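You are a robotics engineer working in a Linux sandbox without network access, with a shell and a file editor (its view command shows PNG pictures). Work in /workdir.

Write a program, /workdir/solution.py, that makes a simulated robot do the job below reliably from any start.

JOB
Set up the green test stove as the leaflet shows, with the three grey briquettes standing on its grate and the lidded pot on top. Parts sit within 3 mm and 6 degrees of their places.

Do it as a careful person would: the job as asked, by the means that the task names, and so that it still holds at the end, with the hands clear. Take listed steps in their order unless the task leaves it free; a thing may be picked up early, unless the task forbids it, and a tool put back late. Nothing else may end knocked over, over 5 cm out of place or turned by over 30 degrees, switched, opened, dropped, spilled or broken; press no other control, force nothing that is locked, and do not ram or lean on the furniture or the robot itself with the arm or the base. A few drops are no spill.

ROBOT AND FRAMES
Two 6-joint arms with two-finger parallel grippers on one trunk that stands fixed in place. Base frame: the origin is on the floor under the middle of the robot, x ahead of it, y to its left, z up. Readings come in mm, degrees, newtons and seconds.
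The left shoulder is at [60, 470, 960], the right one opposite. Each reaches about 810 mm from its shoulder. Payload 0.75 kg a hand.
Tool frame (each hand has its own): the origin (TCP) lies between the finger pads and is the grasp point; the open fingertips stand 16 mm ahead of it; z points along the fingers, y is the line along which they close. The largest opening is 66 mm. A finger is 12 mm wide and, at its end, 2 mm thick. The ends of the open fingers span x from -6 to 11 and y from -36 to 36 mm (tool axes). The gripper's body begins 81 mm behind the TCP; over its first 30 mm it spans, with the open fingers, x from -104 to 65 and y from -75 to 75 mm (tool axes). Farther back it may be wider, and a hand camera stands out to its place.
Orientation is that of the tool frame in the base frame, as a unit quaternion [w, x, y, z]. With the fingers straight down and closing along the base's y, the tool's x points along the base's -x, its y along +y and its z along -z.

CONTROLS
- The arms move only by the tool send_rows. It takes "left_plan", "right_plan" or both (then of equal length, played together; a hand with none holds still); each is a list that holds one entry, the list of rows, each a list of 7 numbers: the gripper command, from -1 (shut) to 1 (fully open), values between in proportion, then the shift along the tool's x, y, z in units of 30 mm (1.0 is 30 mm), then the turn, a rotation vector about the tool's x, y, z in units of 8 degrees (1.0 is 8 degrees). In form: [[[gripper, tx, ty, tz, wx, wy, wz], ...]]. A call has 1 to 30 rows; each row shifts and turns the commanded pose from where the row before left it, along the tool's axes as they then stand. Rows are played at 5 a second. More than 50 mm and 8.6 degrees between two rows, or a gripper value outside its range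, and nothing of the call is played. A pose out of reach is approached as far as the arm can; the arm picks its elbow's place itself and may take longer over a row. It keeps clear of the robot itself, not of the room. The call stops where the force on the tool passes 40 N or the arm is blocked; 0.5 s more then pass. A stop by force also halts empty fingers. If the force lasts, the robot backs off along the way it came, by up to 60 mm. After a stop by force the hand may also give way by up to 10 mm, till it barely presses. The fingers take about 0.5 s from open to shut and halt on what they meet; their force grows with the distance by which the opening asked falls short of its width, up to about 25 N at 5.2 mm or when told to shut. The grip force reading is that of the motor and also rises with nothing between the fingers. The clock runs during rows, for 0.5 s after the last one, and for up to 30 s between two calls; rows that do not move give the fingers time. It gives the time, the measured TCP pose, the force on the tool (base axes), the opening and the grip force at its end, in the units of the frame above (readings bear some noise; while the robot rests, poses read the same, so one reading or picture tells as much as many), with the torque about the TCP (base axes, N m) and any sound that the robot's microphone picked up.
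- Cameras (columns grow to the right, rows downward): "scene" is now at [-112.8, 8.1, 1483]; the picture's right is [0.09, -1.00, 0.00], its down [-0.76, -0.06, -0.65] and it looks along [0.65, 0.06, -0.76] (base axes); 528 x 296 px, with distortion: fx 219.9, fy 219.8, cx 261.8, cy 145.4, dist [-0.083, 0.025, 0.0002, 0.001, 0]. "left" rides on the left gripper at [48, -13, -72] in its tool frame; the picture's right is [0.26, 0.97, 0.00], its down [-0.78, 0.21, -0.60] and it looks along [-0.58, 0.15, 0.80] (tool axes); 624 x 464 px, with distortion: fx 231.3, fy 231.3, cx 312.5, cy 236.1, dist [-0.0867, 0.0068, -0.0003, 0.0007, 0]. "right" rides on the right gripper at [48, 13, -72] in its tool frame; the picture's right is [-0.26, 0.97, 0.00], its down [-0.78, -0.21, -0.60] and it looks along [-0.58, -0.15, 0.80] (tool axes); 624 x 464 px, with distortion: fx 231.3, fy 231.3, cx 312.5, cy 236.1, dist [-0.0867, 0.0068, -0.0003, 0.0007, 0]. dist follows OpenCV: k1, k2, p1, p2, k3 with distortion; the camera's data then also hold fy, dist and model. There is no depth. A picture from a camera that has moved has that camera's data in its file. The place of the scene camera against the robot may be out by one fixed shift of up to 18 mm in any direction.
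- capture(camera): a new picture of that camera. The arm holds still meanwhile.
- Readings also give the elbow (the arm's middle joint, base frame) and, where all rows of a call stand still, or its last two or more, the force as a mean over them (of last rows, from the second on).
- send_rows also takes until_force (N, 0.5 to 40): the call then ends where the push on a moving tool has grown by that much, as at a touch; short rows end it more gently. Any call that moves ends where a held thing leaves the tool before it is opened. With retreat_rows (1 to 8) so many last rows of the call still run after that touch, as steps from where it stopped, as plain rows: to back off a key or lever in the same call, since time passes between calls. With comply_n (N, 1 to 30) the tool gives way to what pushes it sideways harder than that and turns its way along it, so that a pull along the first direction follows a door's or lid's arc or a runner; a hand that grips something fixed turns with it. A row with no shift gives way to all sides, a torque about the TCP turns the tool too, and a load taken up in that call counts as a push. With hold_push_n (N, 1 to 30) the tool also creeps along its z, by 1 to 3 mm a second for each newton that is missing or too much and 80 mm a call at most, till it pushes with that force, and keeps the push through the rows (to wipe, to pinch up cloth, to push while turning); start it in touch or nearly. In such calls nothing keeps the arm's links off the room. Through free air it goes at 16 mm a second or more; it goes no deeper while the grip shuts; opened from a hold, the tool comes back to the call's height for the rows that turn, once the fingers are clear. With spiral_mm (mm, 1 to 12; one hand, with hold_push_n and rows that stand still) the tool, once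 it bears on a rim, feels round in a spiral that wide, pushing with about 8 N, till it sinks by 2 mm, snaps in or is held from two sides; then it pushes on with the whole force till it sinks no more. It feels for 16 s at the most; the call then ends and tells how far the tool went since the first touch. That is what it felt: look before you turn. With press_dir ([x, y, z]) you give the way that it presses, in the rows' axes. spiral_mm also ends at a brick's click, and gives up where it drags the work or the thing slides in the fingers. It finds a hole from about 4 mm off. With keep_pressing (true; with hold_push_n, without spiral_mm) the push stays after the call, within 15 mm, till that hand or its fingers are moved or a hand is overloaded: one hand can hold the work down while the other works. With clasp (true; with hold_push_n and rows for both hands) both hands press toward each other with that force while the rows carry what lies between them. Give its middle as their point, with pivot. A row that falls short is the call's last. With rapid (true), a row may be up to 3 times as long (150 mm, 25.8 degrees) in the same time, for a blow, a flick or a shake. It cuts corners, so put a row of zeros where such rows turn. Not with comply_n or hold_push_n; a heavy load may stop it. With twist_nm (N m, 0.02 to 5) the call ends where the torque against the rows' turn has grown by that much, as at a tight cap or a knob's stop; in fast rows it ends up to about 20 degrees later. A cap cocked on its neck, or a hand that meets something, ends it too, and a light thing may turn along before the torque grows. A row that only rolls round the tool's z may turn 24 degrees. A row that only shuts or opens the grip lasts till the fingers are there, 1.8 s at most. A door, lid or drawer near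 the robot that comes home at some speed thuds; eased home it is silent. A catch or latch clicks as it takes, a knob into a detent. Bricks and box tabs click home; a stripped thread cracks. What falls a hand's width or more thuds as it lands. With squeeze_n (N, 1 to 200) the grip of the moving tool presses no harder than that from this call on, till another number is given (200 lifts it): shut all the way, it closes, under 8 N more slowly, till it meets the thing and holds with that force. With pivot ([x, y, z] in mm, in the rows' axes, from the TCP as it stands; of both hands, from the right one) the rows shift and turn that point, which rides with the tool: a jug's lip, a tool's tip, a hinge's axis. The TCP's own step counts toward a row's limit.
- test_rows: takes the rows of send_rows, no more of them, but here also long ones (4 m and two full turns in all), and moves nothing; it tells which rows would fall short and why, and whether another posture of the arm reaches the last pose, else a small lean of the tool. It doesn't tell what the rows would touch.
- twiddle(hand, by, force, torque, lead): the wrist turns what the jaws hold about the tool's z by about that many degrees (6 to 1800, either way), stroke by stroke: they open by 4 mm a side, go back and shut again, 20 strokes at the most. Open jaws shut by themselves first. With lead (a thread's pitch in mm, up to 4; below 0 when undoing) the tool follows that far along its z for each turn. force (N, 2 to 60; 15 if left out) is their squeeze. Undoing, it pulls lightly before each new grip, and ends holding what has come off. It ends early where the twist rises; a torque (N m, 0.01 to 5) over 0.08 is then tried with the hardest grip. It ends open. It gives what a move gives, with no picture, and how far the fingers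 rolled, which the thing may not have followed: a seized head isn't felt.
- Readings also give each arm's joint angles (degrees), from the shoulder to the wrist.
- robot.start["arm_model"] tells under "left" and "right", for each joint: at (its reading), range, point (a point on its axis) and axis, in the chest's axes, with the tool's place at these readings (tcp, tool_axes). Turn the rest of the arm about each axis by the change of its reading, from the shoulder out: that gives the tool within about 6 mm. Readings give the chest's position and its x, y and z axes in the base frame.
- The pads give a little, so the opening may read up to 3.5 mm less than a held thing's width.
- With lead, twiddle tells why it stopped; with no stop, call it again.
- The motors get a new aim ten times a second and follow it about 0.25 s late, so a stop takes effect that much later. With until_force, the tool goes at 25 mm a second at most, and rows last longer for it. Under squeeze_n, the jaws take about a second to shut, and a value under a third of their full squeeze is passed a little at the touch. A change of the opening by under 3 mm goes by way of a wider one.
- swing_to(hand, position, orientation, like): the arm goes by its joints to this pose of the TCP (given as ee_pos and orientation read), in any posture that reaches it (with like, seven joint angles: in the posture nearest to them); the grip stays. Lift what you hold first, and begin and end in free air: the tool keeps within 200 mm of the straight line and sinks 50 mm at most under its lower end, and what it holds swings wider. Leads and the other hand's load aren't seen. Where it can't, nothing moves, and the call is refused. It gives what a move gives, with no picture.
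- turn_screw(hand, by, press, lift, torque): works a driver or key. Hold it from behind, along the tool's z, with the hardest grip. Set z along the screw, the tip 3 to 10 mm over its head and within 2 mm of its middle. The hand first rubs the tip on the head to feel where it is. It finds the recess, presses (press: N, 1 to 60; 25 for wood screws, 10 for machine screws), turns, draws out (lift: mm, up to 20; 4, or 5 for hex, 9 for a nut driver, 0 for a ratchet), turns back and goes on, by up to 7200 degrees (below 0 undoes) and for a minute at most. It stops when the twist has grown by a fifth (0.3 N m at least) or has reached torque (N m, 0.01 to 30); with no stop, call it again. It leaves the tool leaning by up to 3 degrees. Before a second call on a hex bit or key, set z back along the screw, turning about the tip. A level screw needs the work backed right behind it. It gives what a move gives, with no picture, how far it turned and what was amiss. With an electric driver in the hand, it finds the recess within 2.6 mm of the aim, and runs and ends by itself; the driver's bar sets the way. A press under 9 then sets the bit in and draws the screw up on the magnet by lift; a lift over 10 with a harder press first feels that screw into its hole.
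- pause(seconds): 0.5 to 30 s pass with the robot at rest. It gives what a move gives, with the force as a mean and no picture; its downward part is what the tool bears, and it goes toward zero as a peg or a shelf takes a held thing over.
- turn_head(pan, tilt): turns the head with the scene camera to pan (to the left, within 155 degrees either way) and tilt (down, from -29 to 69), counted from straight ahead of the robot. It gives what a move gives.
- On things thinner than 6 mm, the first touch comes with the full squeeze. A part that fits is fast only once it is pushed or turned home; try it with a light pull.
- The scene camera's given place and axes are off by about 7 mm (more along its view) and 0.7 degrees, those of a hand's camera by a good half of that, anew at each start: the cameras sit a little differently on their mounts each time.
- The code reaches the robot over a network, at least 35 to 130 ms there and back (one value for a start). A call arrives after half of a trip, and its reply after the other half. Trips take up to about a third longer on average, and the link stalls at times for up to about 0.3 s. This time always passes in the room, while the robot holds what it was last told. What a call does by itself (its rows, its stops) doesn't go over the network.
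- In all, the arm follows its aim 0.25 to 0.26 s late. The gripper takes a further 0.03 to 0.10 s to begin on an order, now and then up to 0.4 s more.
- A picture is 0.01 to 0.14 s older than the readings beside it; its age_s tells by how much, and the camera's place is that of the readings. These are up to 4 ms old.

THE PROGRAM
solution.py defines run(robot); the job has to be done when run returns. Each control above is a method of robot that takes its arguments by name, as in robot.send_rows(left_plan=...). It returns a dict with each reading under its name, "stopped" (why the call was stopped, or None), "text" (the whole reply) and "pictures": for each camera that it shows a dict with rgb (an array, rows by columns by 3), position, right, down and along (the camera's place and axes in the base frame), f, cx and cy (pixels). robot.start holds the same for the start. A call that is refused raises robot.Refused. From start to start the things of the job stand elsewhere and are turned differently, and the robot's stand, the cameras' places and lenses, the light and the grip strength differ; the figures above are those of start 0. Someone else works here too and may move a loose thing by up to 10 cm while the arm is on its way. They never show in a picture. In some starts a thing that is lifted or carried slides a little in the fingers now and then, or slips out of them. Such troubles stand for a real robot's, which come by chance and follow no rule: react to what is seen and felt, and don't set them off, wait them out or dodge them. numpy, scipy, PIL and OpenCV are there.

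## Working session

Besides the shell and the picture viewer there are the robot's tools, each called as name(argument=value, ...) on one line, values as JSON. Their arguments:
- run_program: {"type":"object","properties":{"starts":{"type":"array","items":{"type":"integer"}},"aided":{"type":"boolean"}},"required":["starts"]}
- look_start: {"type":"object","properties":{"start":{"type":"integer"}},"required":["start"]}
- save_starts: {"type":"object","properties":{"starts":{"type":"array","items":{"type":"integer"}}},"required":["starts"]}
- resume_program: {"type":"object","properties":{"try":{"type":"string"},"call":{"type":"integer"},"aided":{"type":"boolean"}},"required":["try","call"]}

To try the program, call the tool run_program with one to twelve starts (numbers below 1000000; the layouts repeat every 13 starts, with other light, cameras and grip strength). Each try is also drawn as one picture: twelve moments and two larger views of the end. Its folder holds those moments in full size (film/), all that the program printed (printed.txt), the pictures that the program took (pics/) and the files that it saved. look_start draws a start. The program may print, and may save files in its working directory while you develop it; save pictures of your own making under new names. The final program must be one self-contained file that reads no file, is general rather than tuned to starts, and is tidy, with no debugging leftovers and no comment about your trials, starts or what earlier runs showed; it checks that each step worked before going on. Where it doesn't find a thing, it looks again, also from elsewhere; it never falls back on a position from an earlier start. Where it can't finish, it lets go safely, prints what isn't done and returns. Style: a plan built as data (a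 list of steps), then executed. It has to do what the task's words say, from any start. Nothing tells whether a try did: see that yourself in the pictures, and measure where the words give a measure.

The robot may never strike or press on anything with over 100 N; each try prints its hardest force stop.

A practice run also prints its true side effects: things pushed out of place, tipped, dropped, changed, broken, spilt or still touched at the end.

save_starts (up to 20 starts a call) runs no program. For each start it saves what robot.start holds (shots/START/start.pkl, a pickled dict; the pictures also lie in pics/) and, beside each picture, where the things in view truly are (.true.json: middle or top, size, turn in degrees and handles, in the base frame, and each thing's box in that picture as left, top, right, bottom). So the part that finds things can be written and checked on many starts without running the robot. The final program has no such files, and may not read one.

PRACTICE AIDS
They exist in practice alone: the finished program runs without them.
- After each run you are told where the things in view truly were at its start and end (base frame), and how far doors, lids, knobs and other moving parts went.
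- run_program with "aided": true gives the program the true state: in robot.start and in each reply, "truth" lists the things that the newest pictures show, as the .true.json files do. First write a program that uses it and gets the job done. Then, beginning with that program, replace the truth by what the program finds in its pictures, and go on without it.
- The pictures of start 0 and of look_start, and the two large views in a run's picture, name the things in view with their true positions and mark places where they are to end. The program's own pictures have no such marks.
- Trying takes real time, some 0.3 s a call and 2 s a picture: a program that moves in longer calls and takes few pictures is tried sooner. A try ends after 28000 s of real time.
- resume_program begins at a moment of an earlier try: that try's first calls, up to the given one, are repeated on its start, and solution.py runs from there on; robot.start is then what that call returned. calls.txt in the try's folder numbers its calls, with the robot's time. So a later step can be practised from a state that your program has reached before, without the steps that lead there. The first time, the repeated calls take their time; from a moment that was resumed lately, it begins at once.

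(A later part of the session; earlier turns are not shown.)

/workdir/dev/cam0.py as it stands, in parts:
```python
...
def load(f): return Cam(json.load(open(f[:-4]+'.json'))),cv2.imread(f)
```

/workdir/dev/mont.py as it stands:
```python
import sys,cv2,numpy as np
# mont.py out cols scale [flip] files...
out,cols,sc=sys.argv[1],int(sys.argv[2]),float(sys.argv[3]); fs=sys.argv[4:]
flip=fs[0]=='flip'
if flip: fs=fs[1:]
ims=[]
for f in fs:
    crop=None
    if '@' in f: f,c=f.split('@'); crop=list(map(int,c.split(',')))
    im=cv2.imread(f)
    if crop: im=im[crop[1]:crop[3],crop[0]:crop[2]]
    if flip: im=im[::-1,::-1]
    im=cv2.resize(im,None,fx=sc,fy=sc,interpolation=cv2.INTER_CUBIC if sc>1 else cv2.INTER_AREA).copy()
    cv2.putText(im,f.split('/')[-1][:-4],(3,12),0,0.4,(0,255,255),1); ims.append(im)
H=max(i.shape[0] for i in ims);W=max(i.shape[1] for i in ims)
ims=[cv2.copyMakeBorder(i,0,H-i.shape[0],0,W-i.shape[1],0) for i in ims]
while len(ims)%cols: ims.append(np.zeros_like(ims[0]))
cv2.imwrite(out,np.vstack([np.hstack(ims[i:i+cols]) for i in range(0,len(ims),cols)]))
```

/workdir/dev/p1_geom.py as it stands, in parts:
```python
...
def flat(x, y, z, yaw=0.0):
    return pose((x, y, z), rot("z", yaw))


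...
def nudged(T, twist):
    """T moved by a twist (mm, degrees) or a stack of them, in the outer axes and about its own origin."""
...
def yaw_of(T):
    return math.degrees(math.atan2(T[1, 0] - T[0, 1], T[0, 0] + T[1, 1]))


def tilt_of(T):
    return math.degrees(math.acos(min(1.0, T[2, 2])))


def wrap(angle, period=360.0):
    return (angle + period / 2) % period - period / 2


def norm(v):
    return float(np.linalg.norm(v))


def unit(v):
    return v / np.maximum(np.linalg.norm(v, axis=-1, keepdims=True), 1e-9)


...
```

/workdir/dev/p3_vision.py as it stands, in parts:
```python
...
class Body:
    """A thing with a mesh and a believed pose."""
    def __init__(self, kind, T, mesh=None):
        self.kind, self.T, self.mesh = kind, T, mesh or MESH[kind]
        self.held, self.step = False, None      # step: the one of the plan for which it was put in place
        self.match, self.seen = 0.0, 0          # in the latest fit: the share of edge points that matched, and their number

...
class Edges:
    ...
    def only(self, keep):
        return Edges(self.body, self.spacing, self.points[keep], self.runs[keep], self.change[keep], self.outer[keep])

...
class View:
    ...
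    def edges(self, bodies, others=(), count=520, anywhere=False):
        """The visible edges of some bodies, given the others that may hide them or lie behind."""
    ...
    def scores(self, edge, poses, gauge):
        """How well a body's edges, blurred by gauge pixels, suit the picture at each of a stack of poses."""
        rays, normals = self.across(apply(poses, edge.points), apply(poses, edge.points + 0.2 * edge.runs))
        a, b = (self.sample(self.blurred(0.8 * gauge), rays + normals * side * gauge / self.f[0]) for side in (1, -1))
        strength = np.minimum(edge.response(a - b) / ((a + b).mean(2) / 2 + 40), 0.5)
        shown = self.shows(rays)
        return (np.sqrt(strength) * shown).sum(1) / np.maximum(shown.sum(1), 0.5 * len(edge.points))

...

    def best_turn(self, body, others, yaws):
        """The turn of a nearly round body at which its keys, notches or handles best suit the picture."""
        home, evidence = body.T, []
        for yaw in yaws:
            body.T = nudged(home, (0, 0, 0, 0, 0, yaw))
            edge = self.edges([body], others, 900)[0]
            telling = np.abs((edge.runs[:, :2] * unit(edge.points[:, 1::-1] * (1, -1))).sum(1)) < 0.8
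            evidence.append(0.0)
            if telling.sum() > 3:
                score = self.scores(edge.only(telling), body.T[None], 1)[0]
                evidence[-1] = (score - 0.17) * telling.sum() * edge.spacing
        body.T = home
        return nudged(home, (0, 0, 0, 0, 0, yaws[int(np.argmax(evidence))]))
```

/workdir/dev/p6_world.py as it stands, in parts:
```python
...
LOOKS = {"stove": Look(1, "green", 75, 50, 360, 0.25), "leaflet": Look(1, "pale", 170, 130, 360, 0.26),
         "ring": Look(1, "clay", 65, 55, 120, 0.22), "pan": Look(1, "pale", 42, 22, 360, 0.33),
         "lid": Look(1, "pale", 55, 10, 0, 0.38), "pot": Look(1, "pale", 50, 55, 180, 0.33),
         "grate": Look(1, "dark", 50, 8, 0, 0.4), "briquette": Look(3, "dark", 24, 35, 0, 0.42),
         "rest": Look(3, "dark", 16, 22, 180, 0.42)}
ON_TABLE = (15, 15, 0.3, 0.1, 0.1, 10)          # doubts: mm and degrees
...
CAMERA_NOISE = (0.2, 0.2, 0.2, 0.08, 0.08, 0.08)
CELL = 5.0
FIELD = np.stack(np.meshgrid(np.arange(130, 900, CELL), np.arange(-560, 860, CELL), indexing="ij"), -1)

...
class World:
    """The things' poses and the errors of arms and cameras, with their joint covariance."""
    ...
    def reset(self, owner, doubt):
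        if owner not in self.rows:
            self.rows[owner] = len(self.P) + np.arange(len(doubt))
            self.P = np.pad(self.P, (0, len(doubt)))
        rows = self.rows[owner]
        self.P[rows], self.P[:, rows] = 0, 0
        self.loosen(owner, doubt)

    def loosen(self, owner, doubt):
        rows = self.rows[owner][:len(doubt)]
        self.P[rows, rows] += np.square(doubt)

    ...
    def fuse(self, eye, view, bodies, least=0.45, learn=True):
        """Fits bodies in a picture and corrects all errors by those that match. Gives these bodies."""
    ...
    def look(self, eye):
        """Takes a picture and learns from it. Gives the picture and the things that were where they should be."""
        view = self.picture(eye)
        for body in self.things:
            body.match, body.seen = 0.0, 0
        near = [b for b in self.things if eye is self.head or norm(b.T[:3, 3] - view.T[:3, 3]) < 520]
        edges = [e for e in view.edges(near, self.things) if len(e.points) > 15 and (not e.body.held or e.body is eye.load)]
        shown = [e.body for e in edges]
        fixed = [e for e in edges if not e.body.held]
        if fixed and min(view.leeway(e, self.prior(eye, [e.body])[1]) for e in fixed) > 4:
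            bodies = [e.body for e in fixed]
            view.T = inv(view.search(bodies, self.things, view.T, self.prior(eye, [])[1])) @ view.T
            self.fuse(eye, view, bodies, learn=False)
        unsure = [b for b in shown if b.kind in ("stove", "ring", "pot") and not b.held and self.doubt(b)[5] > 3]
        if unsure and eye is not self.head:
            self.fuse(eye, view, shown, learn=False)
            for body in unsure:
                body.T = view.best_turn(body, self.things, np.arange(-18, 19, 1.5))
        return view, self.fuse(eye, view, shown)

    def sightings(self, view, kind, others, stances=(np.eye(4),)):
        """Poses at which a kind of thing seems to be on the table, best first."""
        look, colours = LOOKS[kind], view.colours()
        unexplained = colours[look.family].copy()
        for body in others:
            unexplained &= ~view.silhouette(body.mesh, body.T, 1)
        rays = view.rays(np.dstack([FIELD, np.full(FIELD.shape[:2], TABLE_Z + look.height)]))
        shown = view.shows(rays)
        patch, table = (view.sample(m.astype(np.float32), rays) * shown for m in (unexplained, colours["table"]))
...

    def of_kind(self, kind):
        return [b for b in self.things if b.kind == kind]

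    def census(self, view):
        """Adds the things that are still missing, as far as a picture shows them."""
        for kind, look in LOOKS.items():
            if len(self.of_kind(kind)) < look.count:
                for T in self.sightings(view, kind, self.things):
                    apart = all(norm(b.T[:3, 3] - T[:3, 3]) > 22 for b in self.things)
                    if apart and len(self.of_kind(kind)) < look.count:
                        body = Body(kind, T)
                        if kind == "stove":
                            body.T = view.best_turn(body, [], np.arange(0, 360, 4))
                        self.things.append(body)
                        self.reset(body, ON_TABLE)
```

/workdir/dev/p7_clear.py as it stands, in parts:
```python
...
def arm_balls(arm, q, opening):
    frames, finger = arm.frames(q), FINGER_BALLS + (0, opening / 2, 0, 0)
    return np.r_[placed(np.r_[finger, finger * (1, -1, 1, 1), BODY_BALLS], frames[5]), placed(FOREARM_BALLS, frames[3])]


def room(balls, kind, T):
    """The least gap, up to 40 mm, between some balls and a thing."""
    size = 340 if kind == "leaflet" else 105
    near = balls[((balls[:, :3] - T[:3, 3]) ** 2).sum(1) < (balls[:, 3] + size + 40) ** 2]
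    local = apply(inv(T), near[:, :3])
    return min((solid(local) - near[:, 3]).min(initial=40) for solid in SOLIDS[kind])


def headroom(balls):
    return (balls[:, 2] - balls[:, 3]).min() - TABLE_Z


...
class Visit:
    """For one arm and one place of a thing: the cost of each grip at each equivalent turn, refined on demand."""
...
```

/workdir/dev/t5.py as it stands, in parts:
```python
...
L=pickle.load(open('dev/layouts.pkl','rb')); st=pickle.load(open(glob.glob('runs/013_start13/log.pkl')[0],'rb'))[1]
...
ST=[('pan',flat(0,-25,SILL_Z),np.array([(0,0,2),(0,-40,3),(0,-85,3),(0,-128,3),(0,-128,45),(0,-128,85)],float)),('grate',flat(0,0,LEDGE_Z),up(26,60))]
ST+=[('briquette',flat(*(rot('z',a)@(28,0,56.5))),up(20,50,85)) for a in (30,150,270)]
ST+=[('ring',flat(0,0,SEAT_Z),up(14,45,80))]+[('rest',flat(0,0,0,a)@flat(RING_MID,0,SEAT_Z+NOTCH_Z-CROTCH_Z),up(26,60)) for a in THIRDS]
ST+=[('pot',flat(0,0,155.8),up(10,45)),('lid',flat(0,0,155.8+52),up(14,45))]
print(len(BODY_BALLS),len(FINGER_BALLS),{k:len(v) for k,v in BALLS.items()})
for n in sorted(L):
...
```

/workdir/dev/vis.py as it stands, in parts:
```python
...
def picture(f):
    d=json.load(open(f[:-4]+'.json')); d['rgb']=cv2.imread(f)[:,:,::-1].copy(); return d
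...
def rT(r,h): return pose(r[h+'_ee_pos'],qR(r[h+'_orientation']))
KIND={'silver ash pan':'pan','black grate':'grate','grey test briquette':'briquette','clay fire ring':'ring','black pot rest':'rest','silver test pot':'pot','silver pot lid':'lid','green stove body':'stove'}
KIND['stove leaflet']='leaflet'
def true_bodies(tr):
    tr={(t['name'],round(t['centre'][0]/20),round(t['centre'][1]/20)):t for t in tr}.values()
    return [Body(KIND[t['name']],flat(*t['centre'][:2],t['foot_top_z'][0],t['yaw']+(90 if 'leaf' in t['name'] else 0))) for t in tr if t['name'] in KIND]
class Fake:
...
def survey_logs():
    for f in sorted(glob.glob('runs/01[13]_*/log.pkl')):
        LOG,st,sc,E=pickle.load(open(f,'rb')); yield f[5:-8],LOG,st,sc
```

```bash
cd /workdir; cat > dev/t6.py <<'E'
src=open('dev/t5.py').read(); exec(src[:src.index('print(len')])
def why(n,kind,k,done=()):
    W=World(Fake(st)); B=true_bodies(L[n]); S=[b for b in B if b.kind=='stove'][0]
    B=[b for b in B if b.kind!='leaflet']+[Body('leaflet',flat(S.T[0,3]-26,S.T[1,3]+465,750))]
    for i in done:
        b=min([b for b in B if b.kind==ST[i][0] and not b.step],key=lambda b:-b.T[1,3]); b.T=S.T@ST[i][1]; b.step=1
    b=[b for b in B if b.kind==kind and not b.step][0]
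    for a in W.arms:
      for nm,V in (('pick',Visit(a,b,b.T,LIFT,B,False)),('place',Visit(a,b,S.T@ST[k][1],ST[k][2]@S.T[:3,:3].T,B,True))):
        out=[]
        for g,kk in np.argwhere(np.isfinite(V.cost)):
            h=arm_balls(a,V.q[g,kk],GRIPS[kind][g].opening)
            r=[(headroom(h),'table'),(room(h,kind,V.T),'self')]+[(room(h,o.kind,o.T),o.kind) for o in V.others]
            out.append((round(float(min(r)[0]),1),min(r)[1],int(round(tilt_of(GRIPS[kind][g].T@np.diag([1,1,-1,1])))),round(float(V.cost[g,kk]),1)))
        print(n,kind,a.side,nm,len(out),sorted(out)[::-1][:4])
why(0,'pan',0); why(0,'briquette',3,(0,1,2)); why(4,'pot',9,range(9)); why(12,'pot',9,range(9))
E
OMP_NUM_THREADS=1 python3 dev/t6.py
```

```text
0 pan left pick 0 []
0 pan left place 0 []
0 pan right pick 0 []
0 pan right place 3 [(-17.6, 'briquette', 20, 0.5), (-17.8, 'briquette', 25, 1.7), (-25.4, 'briquette', 55, 8.3)]
0 briquette left pick 0 []
0 briquette left place 175 [(8.8, 'self', 70, 7.3), (8.6, 'self', 60, 5.1), (8.3, 'self', 50, 3.3), (8.3, 'self', 50, 1.1)]
0 briquette right pick 184 [(7.9, 'self', 30, 2.2), (7.9, 'self', 20, 0.8), (7.9, 'self', 20, 0.3), (7.9, 'self', 20, 0.2)]
0 briquette right place 12 [(-5.7, 'briquette', 70, 1.8), (-6.3, 'briquette', 60, 1.1), (-6.7, 'briquette', 50, 1.1), (-9.4, 'briquette', 50, 0.9)]
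4 pot left pick 0 []
4 pot left place 138 [(8.1, 'self', 10, 2.3), (8.1, 'self', 10, 2.0), (8.1, 'self', 10, 1.6), (8.1, 'self', 10, 1.5)]
4 pot right pick 0 []
4 pot right place 23 [(3.4, 'self', 40, 0.7), (3.4, 'self', 40, 0.7), (3.4, 'self', 40, 0.2), (-1.1, 'self', 50, 0.5)]
12 pot left pick 34 [(-4.0, 'leaflet', 30, 1.0), (-5.9, 'rest', 30, 0.6), (-10.0, 'leaflet', 40, 0.3), (-10.1, 'rest', 30, 1.8)]
12 pot left place 176 [(8.1, 'self', 10, 0.9), (8.1, 'self', 10, 0.8), (8.1, 'self', 10, 0.2), (8.1, 'self', 10, 0.2)]
12 pot right pick 0 []
12 pot right place 10 [(-1.1, 'self', 50, 0.8), (-2.4, 'self', 70, 3.0), (-2.4, 'self', 70, 1.0), (-2.4, 'self', 70, 1.0)]
```

```bash
cd /workdir; cat > dev/t7.py <<'E'
exec(open('dev/vis.py').read())
L=pickle.load(open('dev/layouts.pkl','rb')); st=pickle.load(open(glob.glob('runs/013_start13/log.pkl')[0],'rb'))[1]
m=st['arm_model']['right']
print([ (j['range']) for j in (m['joints'] if 'joints' in m else [])] or m)
print([k for k in st])
for n in sorted(L):
    B=true_bodies(L[n]); f=lambda k:' '.join('(%.0f,%.0f%s)'%(*b.T[:2,3],',%.0f'%yaw_of(b.T) if LOOKS[k].period else '') for b in B if b.kind==k)
    print(n,'S',f('stove'),'pan',f('pan'),'pot',f('pot'),'lid',f('lid'),'ring',f('ring'))
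E
OMP_NUM_THREADS=1 python3 dev/t7.py; ls runs/013_start13/pics
```

```text
{'at': [43.12, 17.73, 0.0, 80.54, 0.19, 82.41, 42.95], 'range': [[-175.0, 175.0], [-104.0, 70.0], [0.0, 0.0], [2.0, 178.0], [-175.0, 175.0], [-105.0, 126.0], [-175.0, 175.0]], 'point': [[60.0, -470.0, -48.1], [60.0, -470.0, 0.0], [60.0, -470.0, 0.0], [168.1, -368.8, 267.6], [312.6, -233.5, 238.8], [384.8, -165.8, 224.4], [383.6, -166.4, 119.7]], 'axis': [[0.0, 0.0, 1.0], [-0.6836, 0.7299, 0.0], [0.0, 0.0, 0.0], [-0.6836, 0.7299, 0.0], [0.7223, 0.6764, -0.144], [-0.6832, 0.7302, 0.0032], [-0.011, -0.0059, -0.9999]], 'slides': [False, False, False, False, False, False, False], 'tcp': [382.7, -167.0, 24.7], 'tool_axes': [[-0.9999, -0.0017, 0.0102], [-0.0018, 1.0, -0.0058], [-0.0102, -0.0059, -0.9999]]}
['stopped', 'text', 't', 'left_ee_pos', 'left_orientation', 'left_force', 'left_ft_torque', 'left_opening', 'left_grip_force', 'left_joint angles', 'left_elbow', 'right_ee_pos', 'right_orientation', 'right_force', 'right_ft_torque', 'right_opening', 'right_grip_force', 'right_joint angles', 'right_elbow', 'chest position', 'chest axes', 'head pan, tilt', 'truth', 'pictures', 'arm_model']
0 S (450,100,-45) pan (356,-276,-71) pot (638,344,84) lid (653,-114) ring (480,-114,-103)
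1 S (450,100,-45) pan (348,-209,-10) pot (622,289,5) lid (627,-99) ring (476,-92,-89)
2 S (450,100,-45) pan (382,-223,-91) pot (630,293,-78) lid (614,-126) ring (432,-94,-94)
3 S (400,100,-45) pan (281,-233,8) pot (566,284,2) lid (600,-96) ring (420,-90,-90)
4 S (500,50,-45) pan (384,-299,178) pot (741,145,-39) lid (688,-268) ring (533,-157,88)
5 S (450,100,-45) pan (359,-182,-16) pot (611,291,-93) lid (634,-250) ring (501,-96,-89)
6 S (400,150,-45) pan (286,-118,13) pot (590,296,-89) lid (581,-67) ring (420,-40,-90)
7 S (450,100,-45) pan (342,-214,-8) pot (686,189,-96) lid (632,-233) ring (470,-90,-90)
8 S (500,150,-45) pan (391,-185,-68) pot (738,248,173) lid (660,-93) ring (516,-43,-93)
9 S (450,100,-45) pan (312,-143,-179) pot (710,174,-7) lid (653,-165) ring (503,-116,-97)
10 S (450,100,-45) pan (349,-223,-177) pot (696,191,-86) lid (647,-158) ring (477,-131,-93)
11 S (400,50,-45) pan (303,-267,4) pot (660,148,-6) lid (595,-146) ring (423,-149,-90)
12 S (500,100,-45) pan (381,-100,-176) pot (690,201,-87) lid (665,-182) ring (520,-90,-90)
000_left.json
000_left.png
000_right.json
000_right.png
000_scene.json
000_scene.png
010_scene.json
010_scene.png
013_left.json
013_left.png
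020_left.json
020_left.png
034_right.json
034_right.png
041_right.json
041_right.png
```

```bash
cd /workdir; df -h . | tail -1; du -sh runs; python3 - <<'E'
s=open('dev/p3_vision.py').read()
old=s[s.index('    def best_turn'):]
new='''    def evidence(self, body, others, yaws):
        """For each yaw of a nearly round body: how much its keys, notches or handles speak for it."""
        home, votes = body.T, np.zeros(len(yaws))
        pixel = norm(home[:3, 3] - self.T[:3, 3]) / self.f[0]
        others = [b for b in others if norm(b.T[:3, 3] - home[:3, 3]) < 170]
        for i, yaw in enumerate(yaws):
            body.T = nudged(home, (0, 0, 0, 0, 0, yaw - yaw_of(home)))
            edge = self.edges([body], others, 700)[0]
            telling = np.abs((edge.runs[:, :2] * unit(edge.points[:, 1::-1] * (1, -1))).sum(1)) < 0.8
            if telling.sum() > 3:
                score = self.scores(edge.only(telling), body.T[None], max(1, round(0.9 / pixel)))[0]
                votes[i] = (score - 0.17) * telling.sum() * edge.spacing / pixel
        body.T = home
        return votes
'''
s=s.replace(old,new)
s=s.replace('''        self.held, self.step = False, None      # step: the one of the plan for which it was put in place
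''','''        self.held = self.lost = False
        self.step = None                        # the step of the plan for which it was put in place
        self.votes = None                       # the evidence for each yaw, as long as that is unsure
''')
open('dev/p3_vision.py','w').write(s)

s=open('dev/p6_world.py').read()
old=s[s.index('        unsure = [b for b in shown'):s.index('    def sightings')]
new='''        unsure = [b for b in shown if b.votes is not None]
        if unsure:
            for body in set(unsure) & set(self.fuse(eye, view, shown, 0.35, learn=False)):
                self.vote(view, body)
        good = self.fuse(eye, view, shown)
        for body in good:
            body.lost = False
        return view, good

    def vote(self, view, body):
        """Turns a nearly round thing to the yaw that all pictures so far speak for."""
        period = LOOKS[body.kind].period
        yaws = np.arange(0, period, 2.5)
        body.votes = body.votes + view.evidence(body, self.things, yaws)
        best = yaws[body.votes.argmax()]
        body.T = nudged(body.T, (0, 0, 0, 0, 0, wrap(best - yaw_of(body.T), period)))
        self.loosen(body, (0, 0, 0, 0, 0, 3))
        if body.votes.max() > body.votes[np.abs(wrap(yaws - best, period)) > 10].max() + SURE:
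            body.votes = None

'''
s=s.replace(old,new)
old=s[s.index('    def of_kind'):]
new='''    def of_kind(self, kind):
        return [b for b in self.things if b.kind == kind and not b.lost]

    def missing(self):
        return [kind for kind, look in LOOKS.items() if len(self.of_kind(kind)) < look.count]

    def census(self, view):
        """Adds the things that are missing, as far as a picture shows them. Each replaces one that was lost."""
        for kind in self.missing():
            for T in self.sightings(view, kind, [b for b in self.things if not b.lost]):
                if kind in self.missing() and all(b.lost or norm(b.T[:3, 3] - T[:3, 3]) > 22 for b in self.things):
                    lost = [b for b in self.things if b.kind == kind and b.lost]
                    if lost:
                        self.things.remove(min(lost, key=lambda b: norm(b.T[:3, 3] - T[:3, 3])))
                    body = Body(kind, T)
                    self.things.append(body)
                    self.reset(body, ON_TABLE)
                    if kind in ("stove", "ring", "pot"):
                        body.votes = 0.0
                        self.vote(view, body)
'''
s=s.replace(old,new)
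s=s.replace('CELL = 5.0\n','SURE = 20.0                                     # the lead in evidence that settles a yaw\nCELL = 5.0\n')
open('dev/p6_world.py','w').write(s)
E
cat > dev/t4.py <<'E'
exec(open('dev/vis.py').read())
SURE=1e9
for name,LOG,st,sc in list(survey_logs())[int(sys.argv[1])::2]:
    R=Fake(st); W=World(R); R.next=sc['pictures']['scene']; t=time.time()
    B=true_bodies(sc['truth']+[t for t in st['truth'] if 'stove body' in t['name']])
    W.census(W.picture(W.head)); o={'stove':[],'ring':[],'pot':[]}
    def rep():
        for k in o:
            if not W.of_kind(k): o[k].append('-'); continue
            b=W.of_kind(k)[0]; c=[c for c in B if c.kind==k][0]; P=LOOKS[k].period; near=np.abs(wrap(np.arange(0,P,2.5)-yaw_of(c.T),P))<8; far=np.abs(wrap(np.arange(0,P,2.5)-yaw_of(c.T),P))>12
            o[k].append('%.0f'%(b.votes[near].max()-b.votes[far].max()))
    rep(); lf=len(W.of_kind('leaflet'))
    for s,pic,op in LOG:
        a=W.arms[s=='right']; R.next=pic; a.travel=60; v,good=W.look(a); rep()
    print(name[4:],lf,W.missing(),' | '.join(k+' '+' '.join(x) for k,x in o.items()),'%.0fs'%(time.time()-t))
E
(OMP_NUM_THREADS=1 python3 dev/t4.py 0 > /tmp/a.txt 2>&1 & OMP_NUM_THREADS=1 python3 dev/t4.py 1 > /tmp/b.txt 2>&1; wait); cat /tmp/a.txt /tmp/b.txt
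```

```text
/dev/vda        252G  1.9G   80G   3% /
505M	runs
start4 0 ['leaflet'] stove 6 10 21 17 17 17 25 | ring 6 6 17 34 59 85 117 | pot 7 7 12 28 28 28 28 22s
start13 0 ['leaflet'] stove 2 5 8 12 14 | ring 9 9 -2 -3 49 | pot 3 3 20 20 20 20s
start15 0 ['leaflet', 'rest'] stove 0 2 4 7 7 | ring 6 -3 2 -6 43 | pot 4 30 68 68 68 21s
start20 0 ['leaflet'] stove 3 7 8 12 24 | ring 2 2 2 -4 40 | pot 5 5 26 26 26 16s
start22 0 ['leaflet'] stove -1 8 7 9 8 | ring 0 0 0 4 51 | pot 7 7 20 20 20 17s
start25 0 ['leaflet'] stove 3 10 13 15 14 | ring 2 2 -6 7 54 | pot 6 23 45 45 45 17s
start6 0 ['leaflet'] stove 2 5 10 8 8 8 8 | ring 1 1 3 11 10 49 49 | pot 7 7 10 56 56 56 70 18s
start14 0 ['leaflet'] stove -2 -1 0 5 14 | ring 1 8 -4 -0 32 | pot 4 15 27 27 27 21s
start18 0 ['leaflet'] stove 0 4 5 4 2 | ring 3 3 -14 -20 46 | pot 6 31 59 59 59 18s
start21 1 ['briquette', 'rest'] stove -1 5 0 5 16 | ring 7 7 11 14 70 | pot 8 8 23 23 23 18s
start23 0 ['leaflet'] stove -0 -1 0 4 14 | ring -2 -2 -2 -1 45 | pot 5 5 19 19 19 16s
```

```bash
cd /workdir; python3 dev/mont.py pics/m.png 2 1.6 runs/013_start13/pics/010_scene.png runs/013_start21/pics/0*_scene.png runs/011_start4/pics/0*[1-9]*_scene.png 2>&1 | tail -1; ls runs/011_start4/pics | head -30
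```

```text
000_left.json
000_left.png
000_right.json
000_right.png
000_scene.json
000_scene.png
010_scene.json
010_scene.png
013_left.json
013_left.png
021_left.json
021_left.png
030_left.json
030_left.png
045_right.json
045_right.png
053_right.json
053_right.png
062_right.json
062_right.png
```

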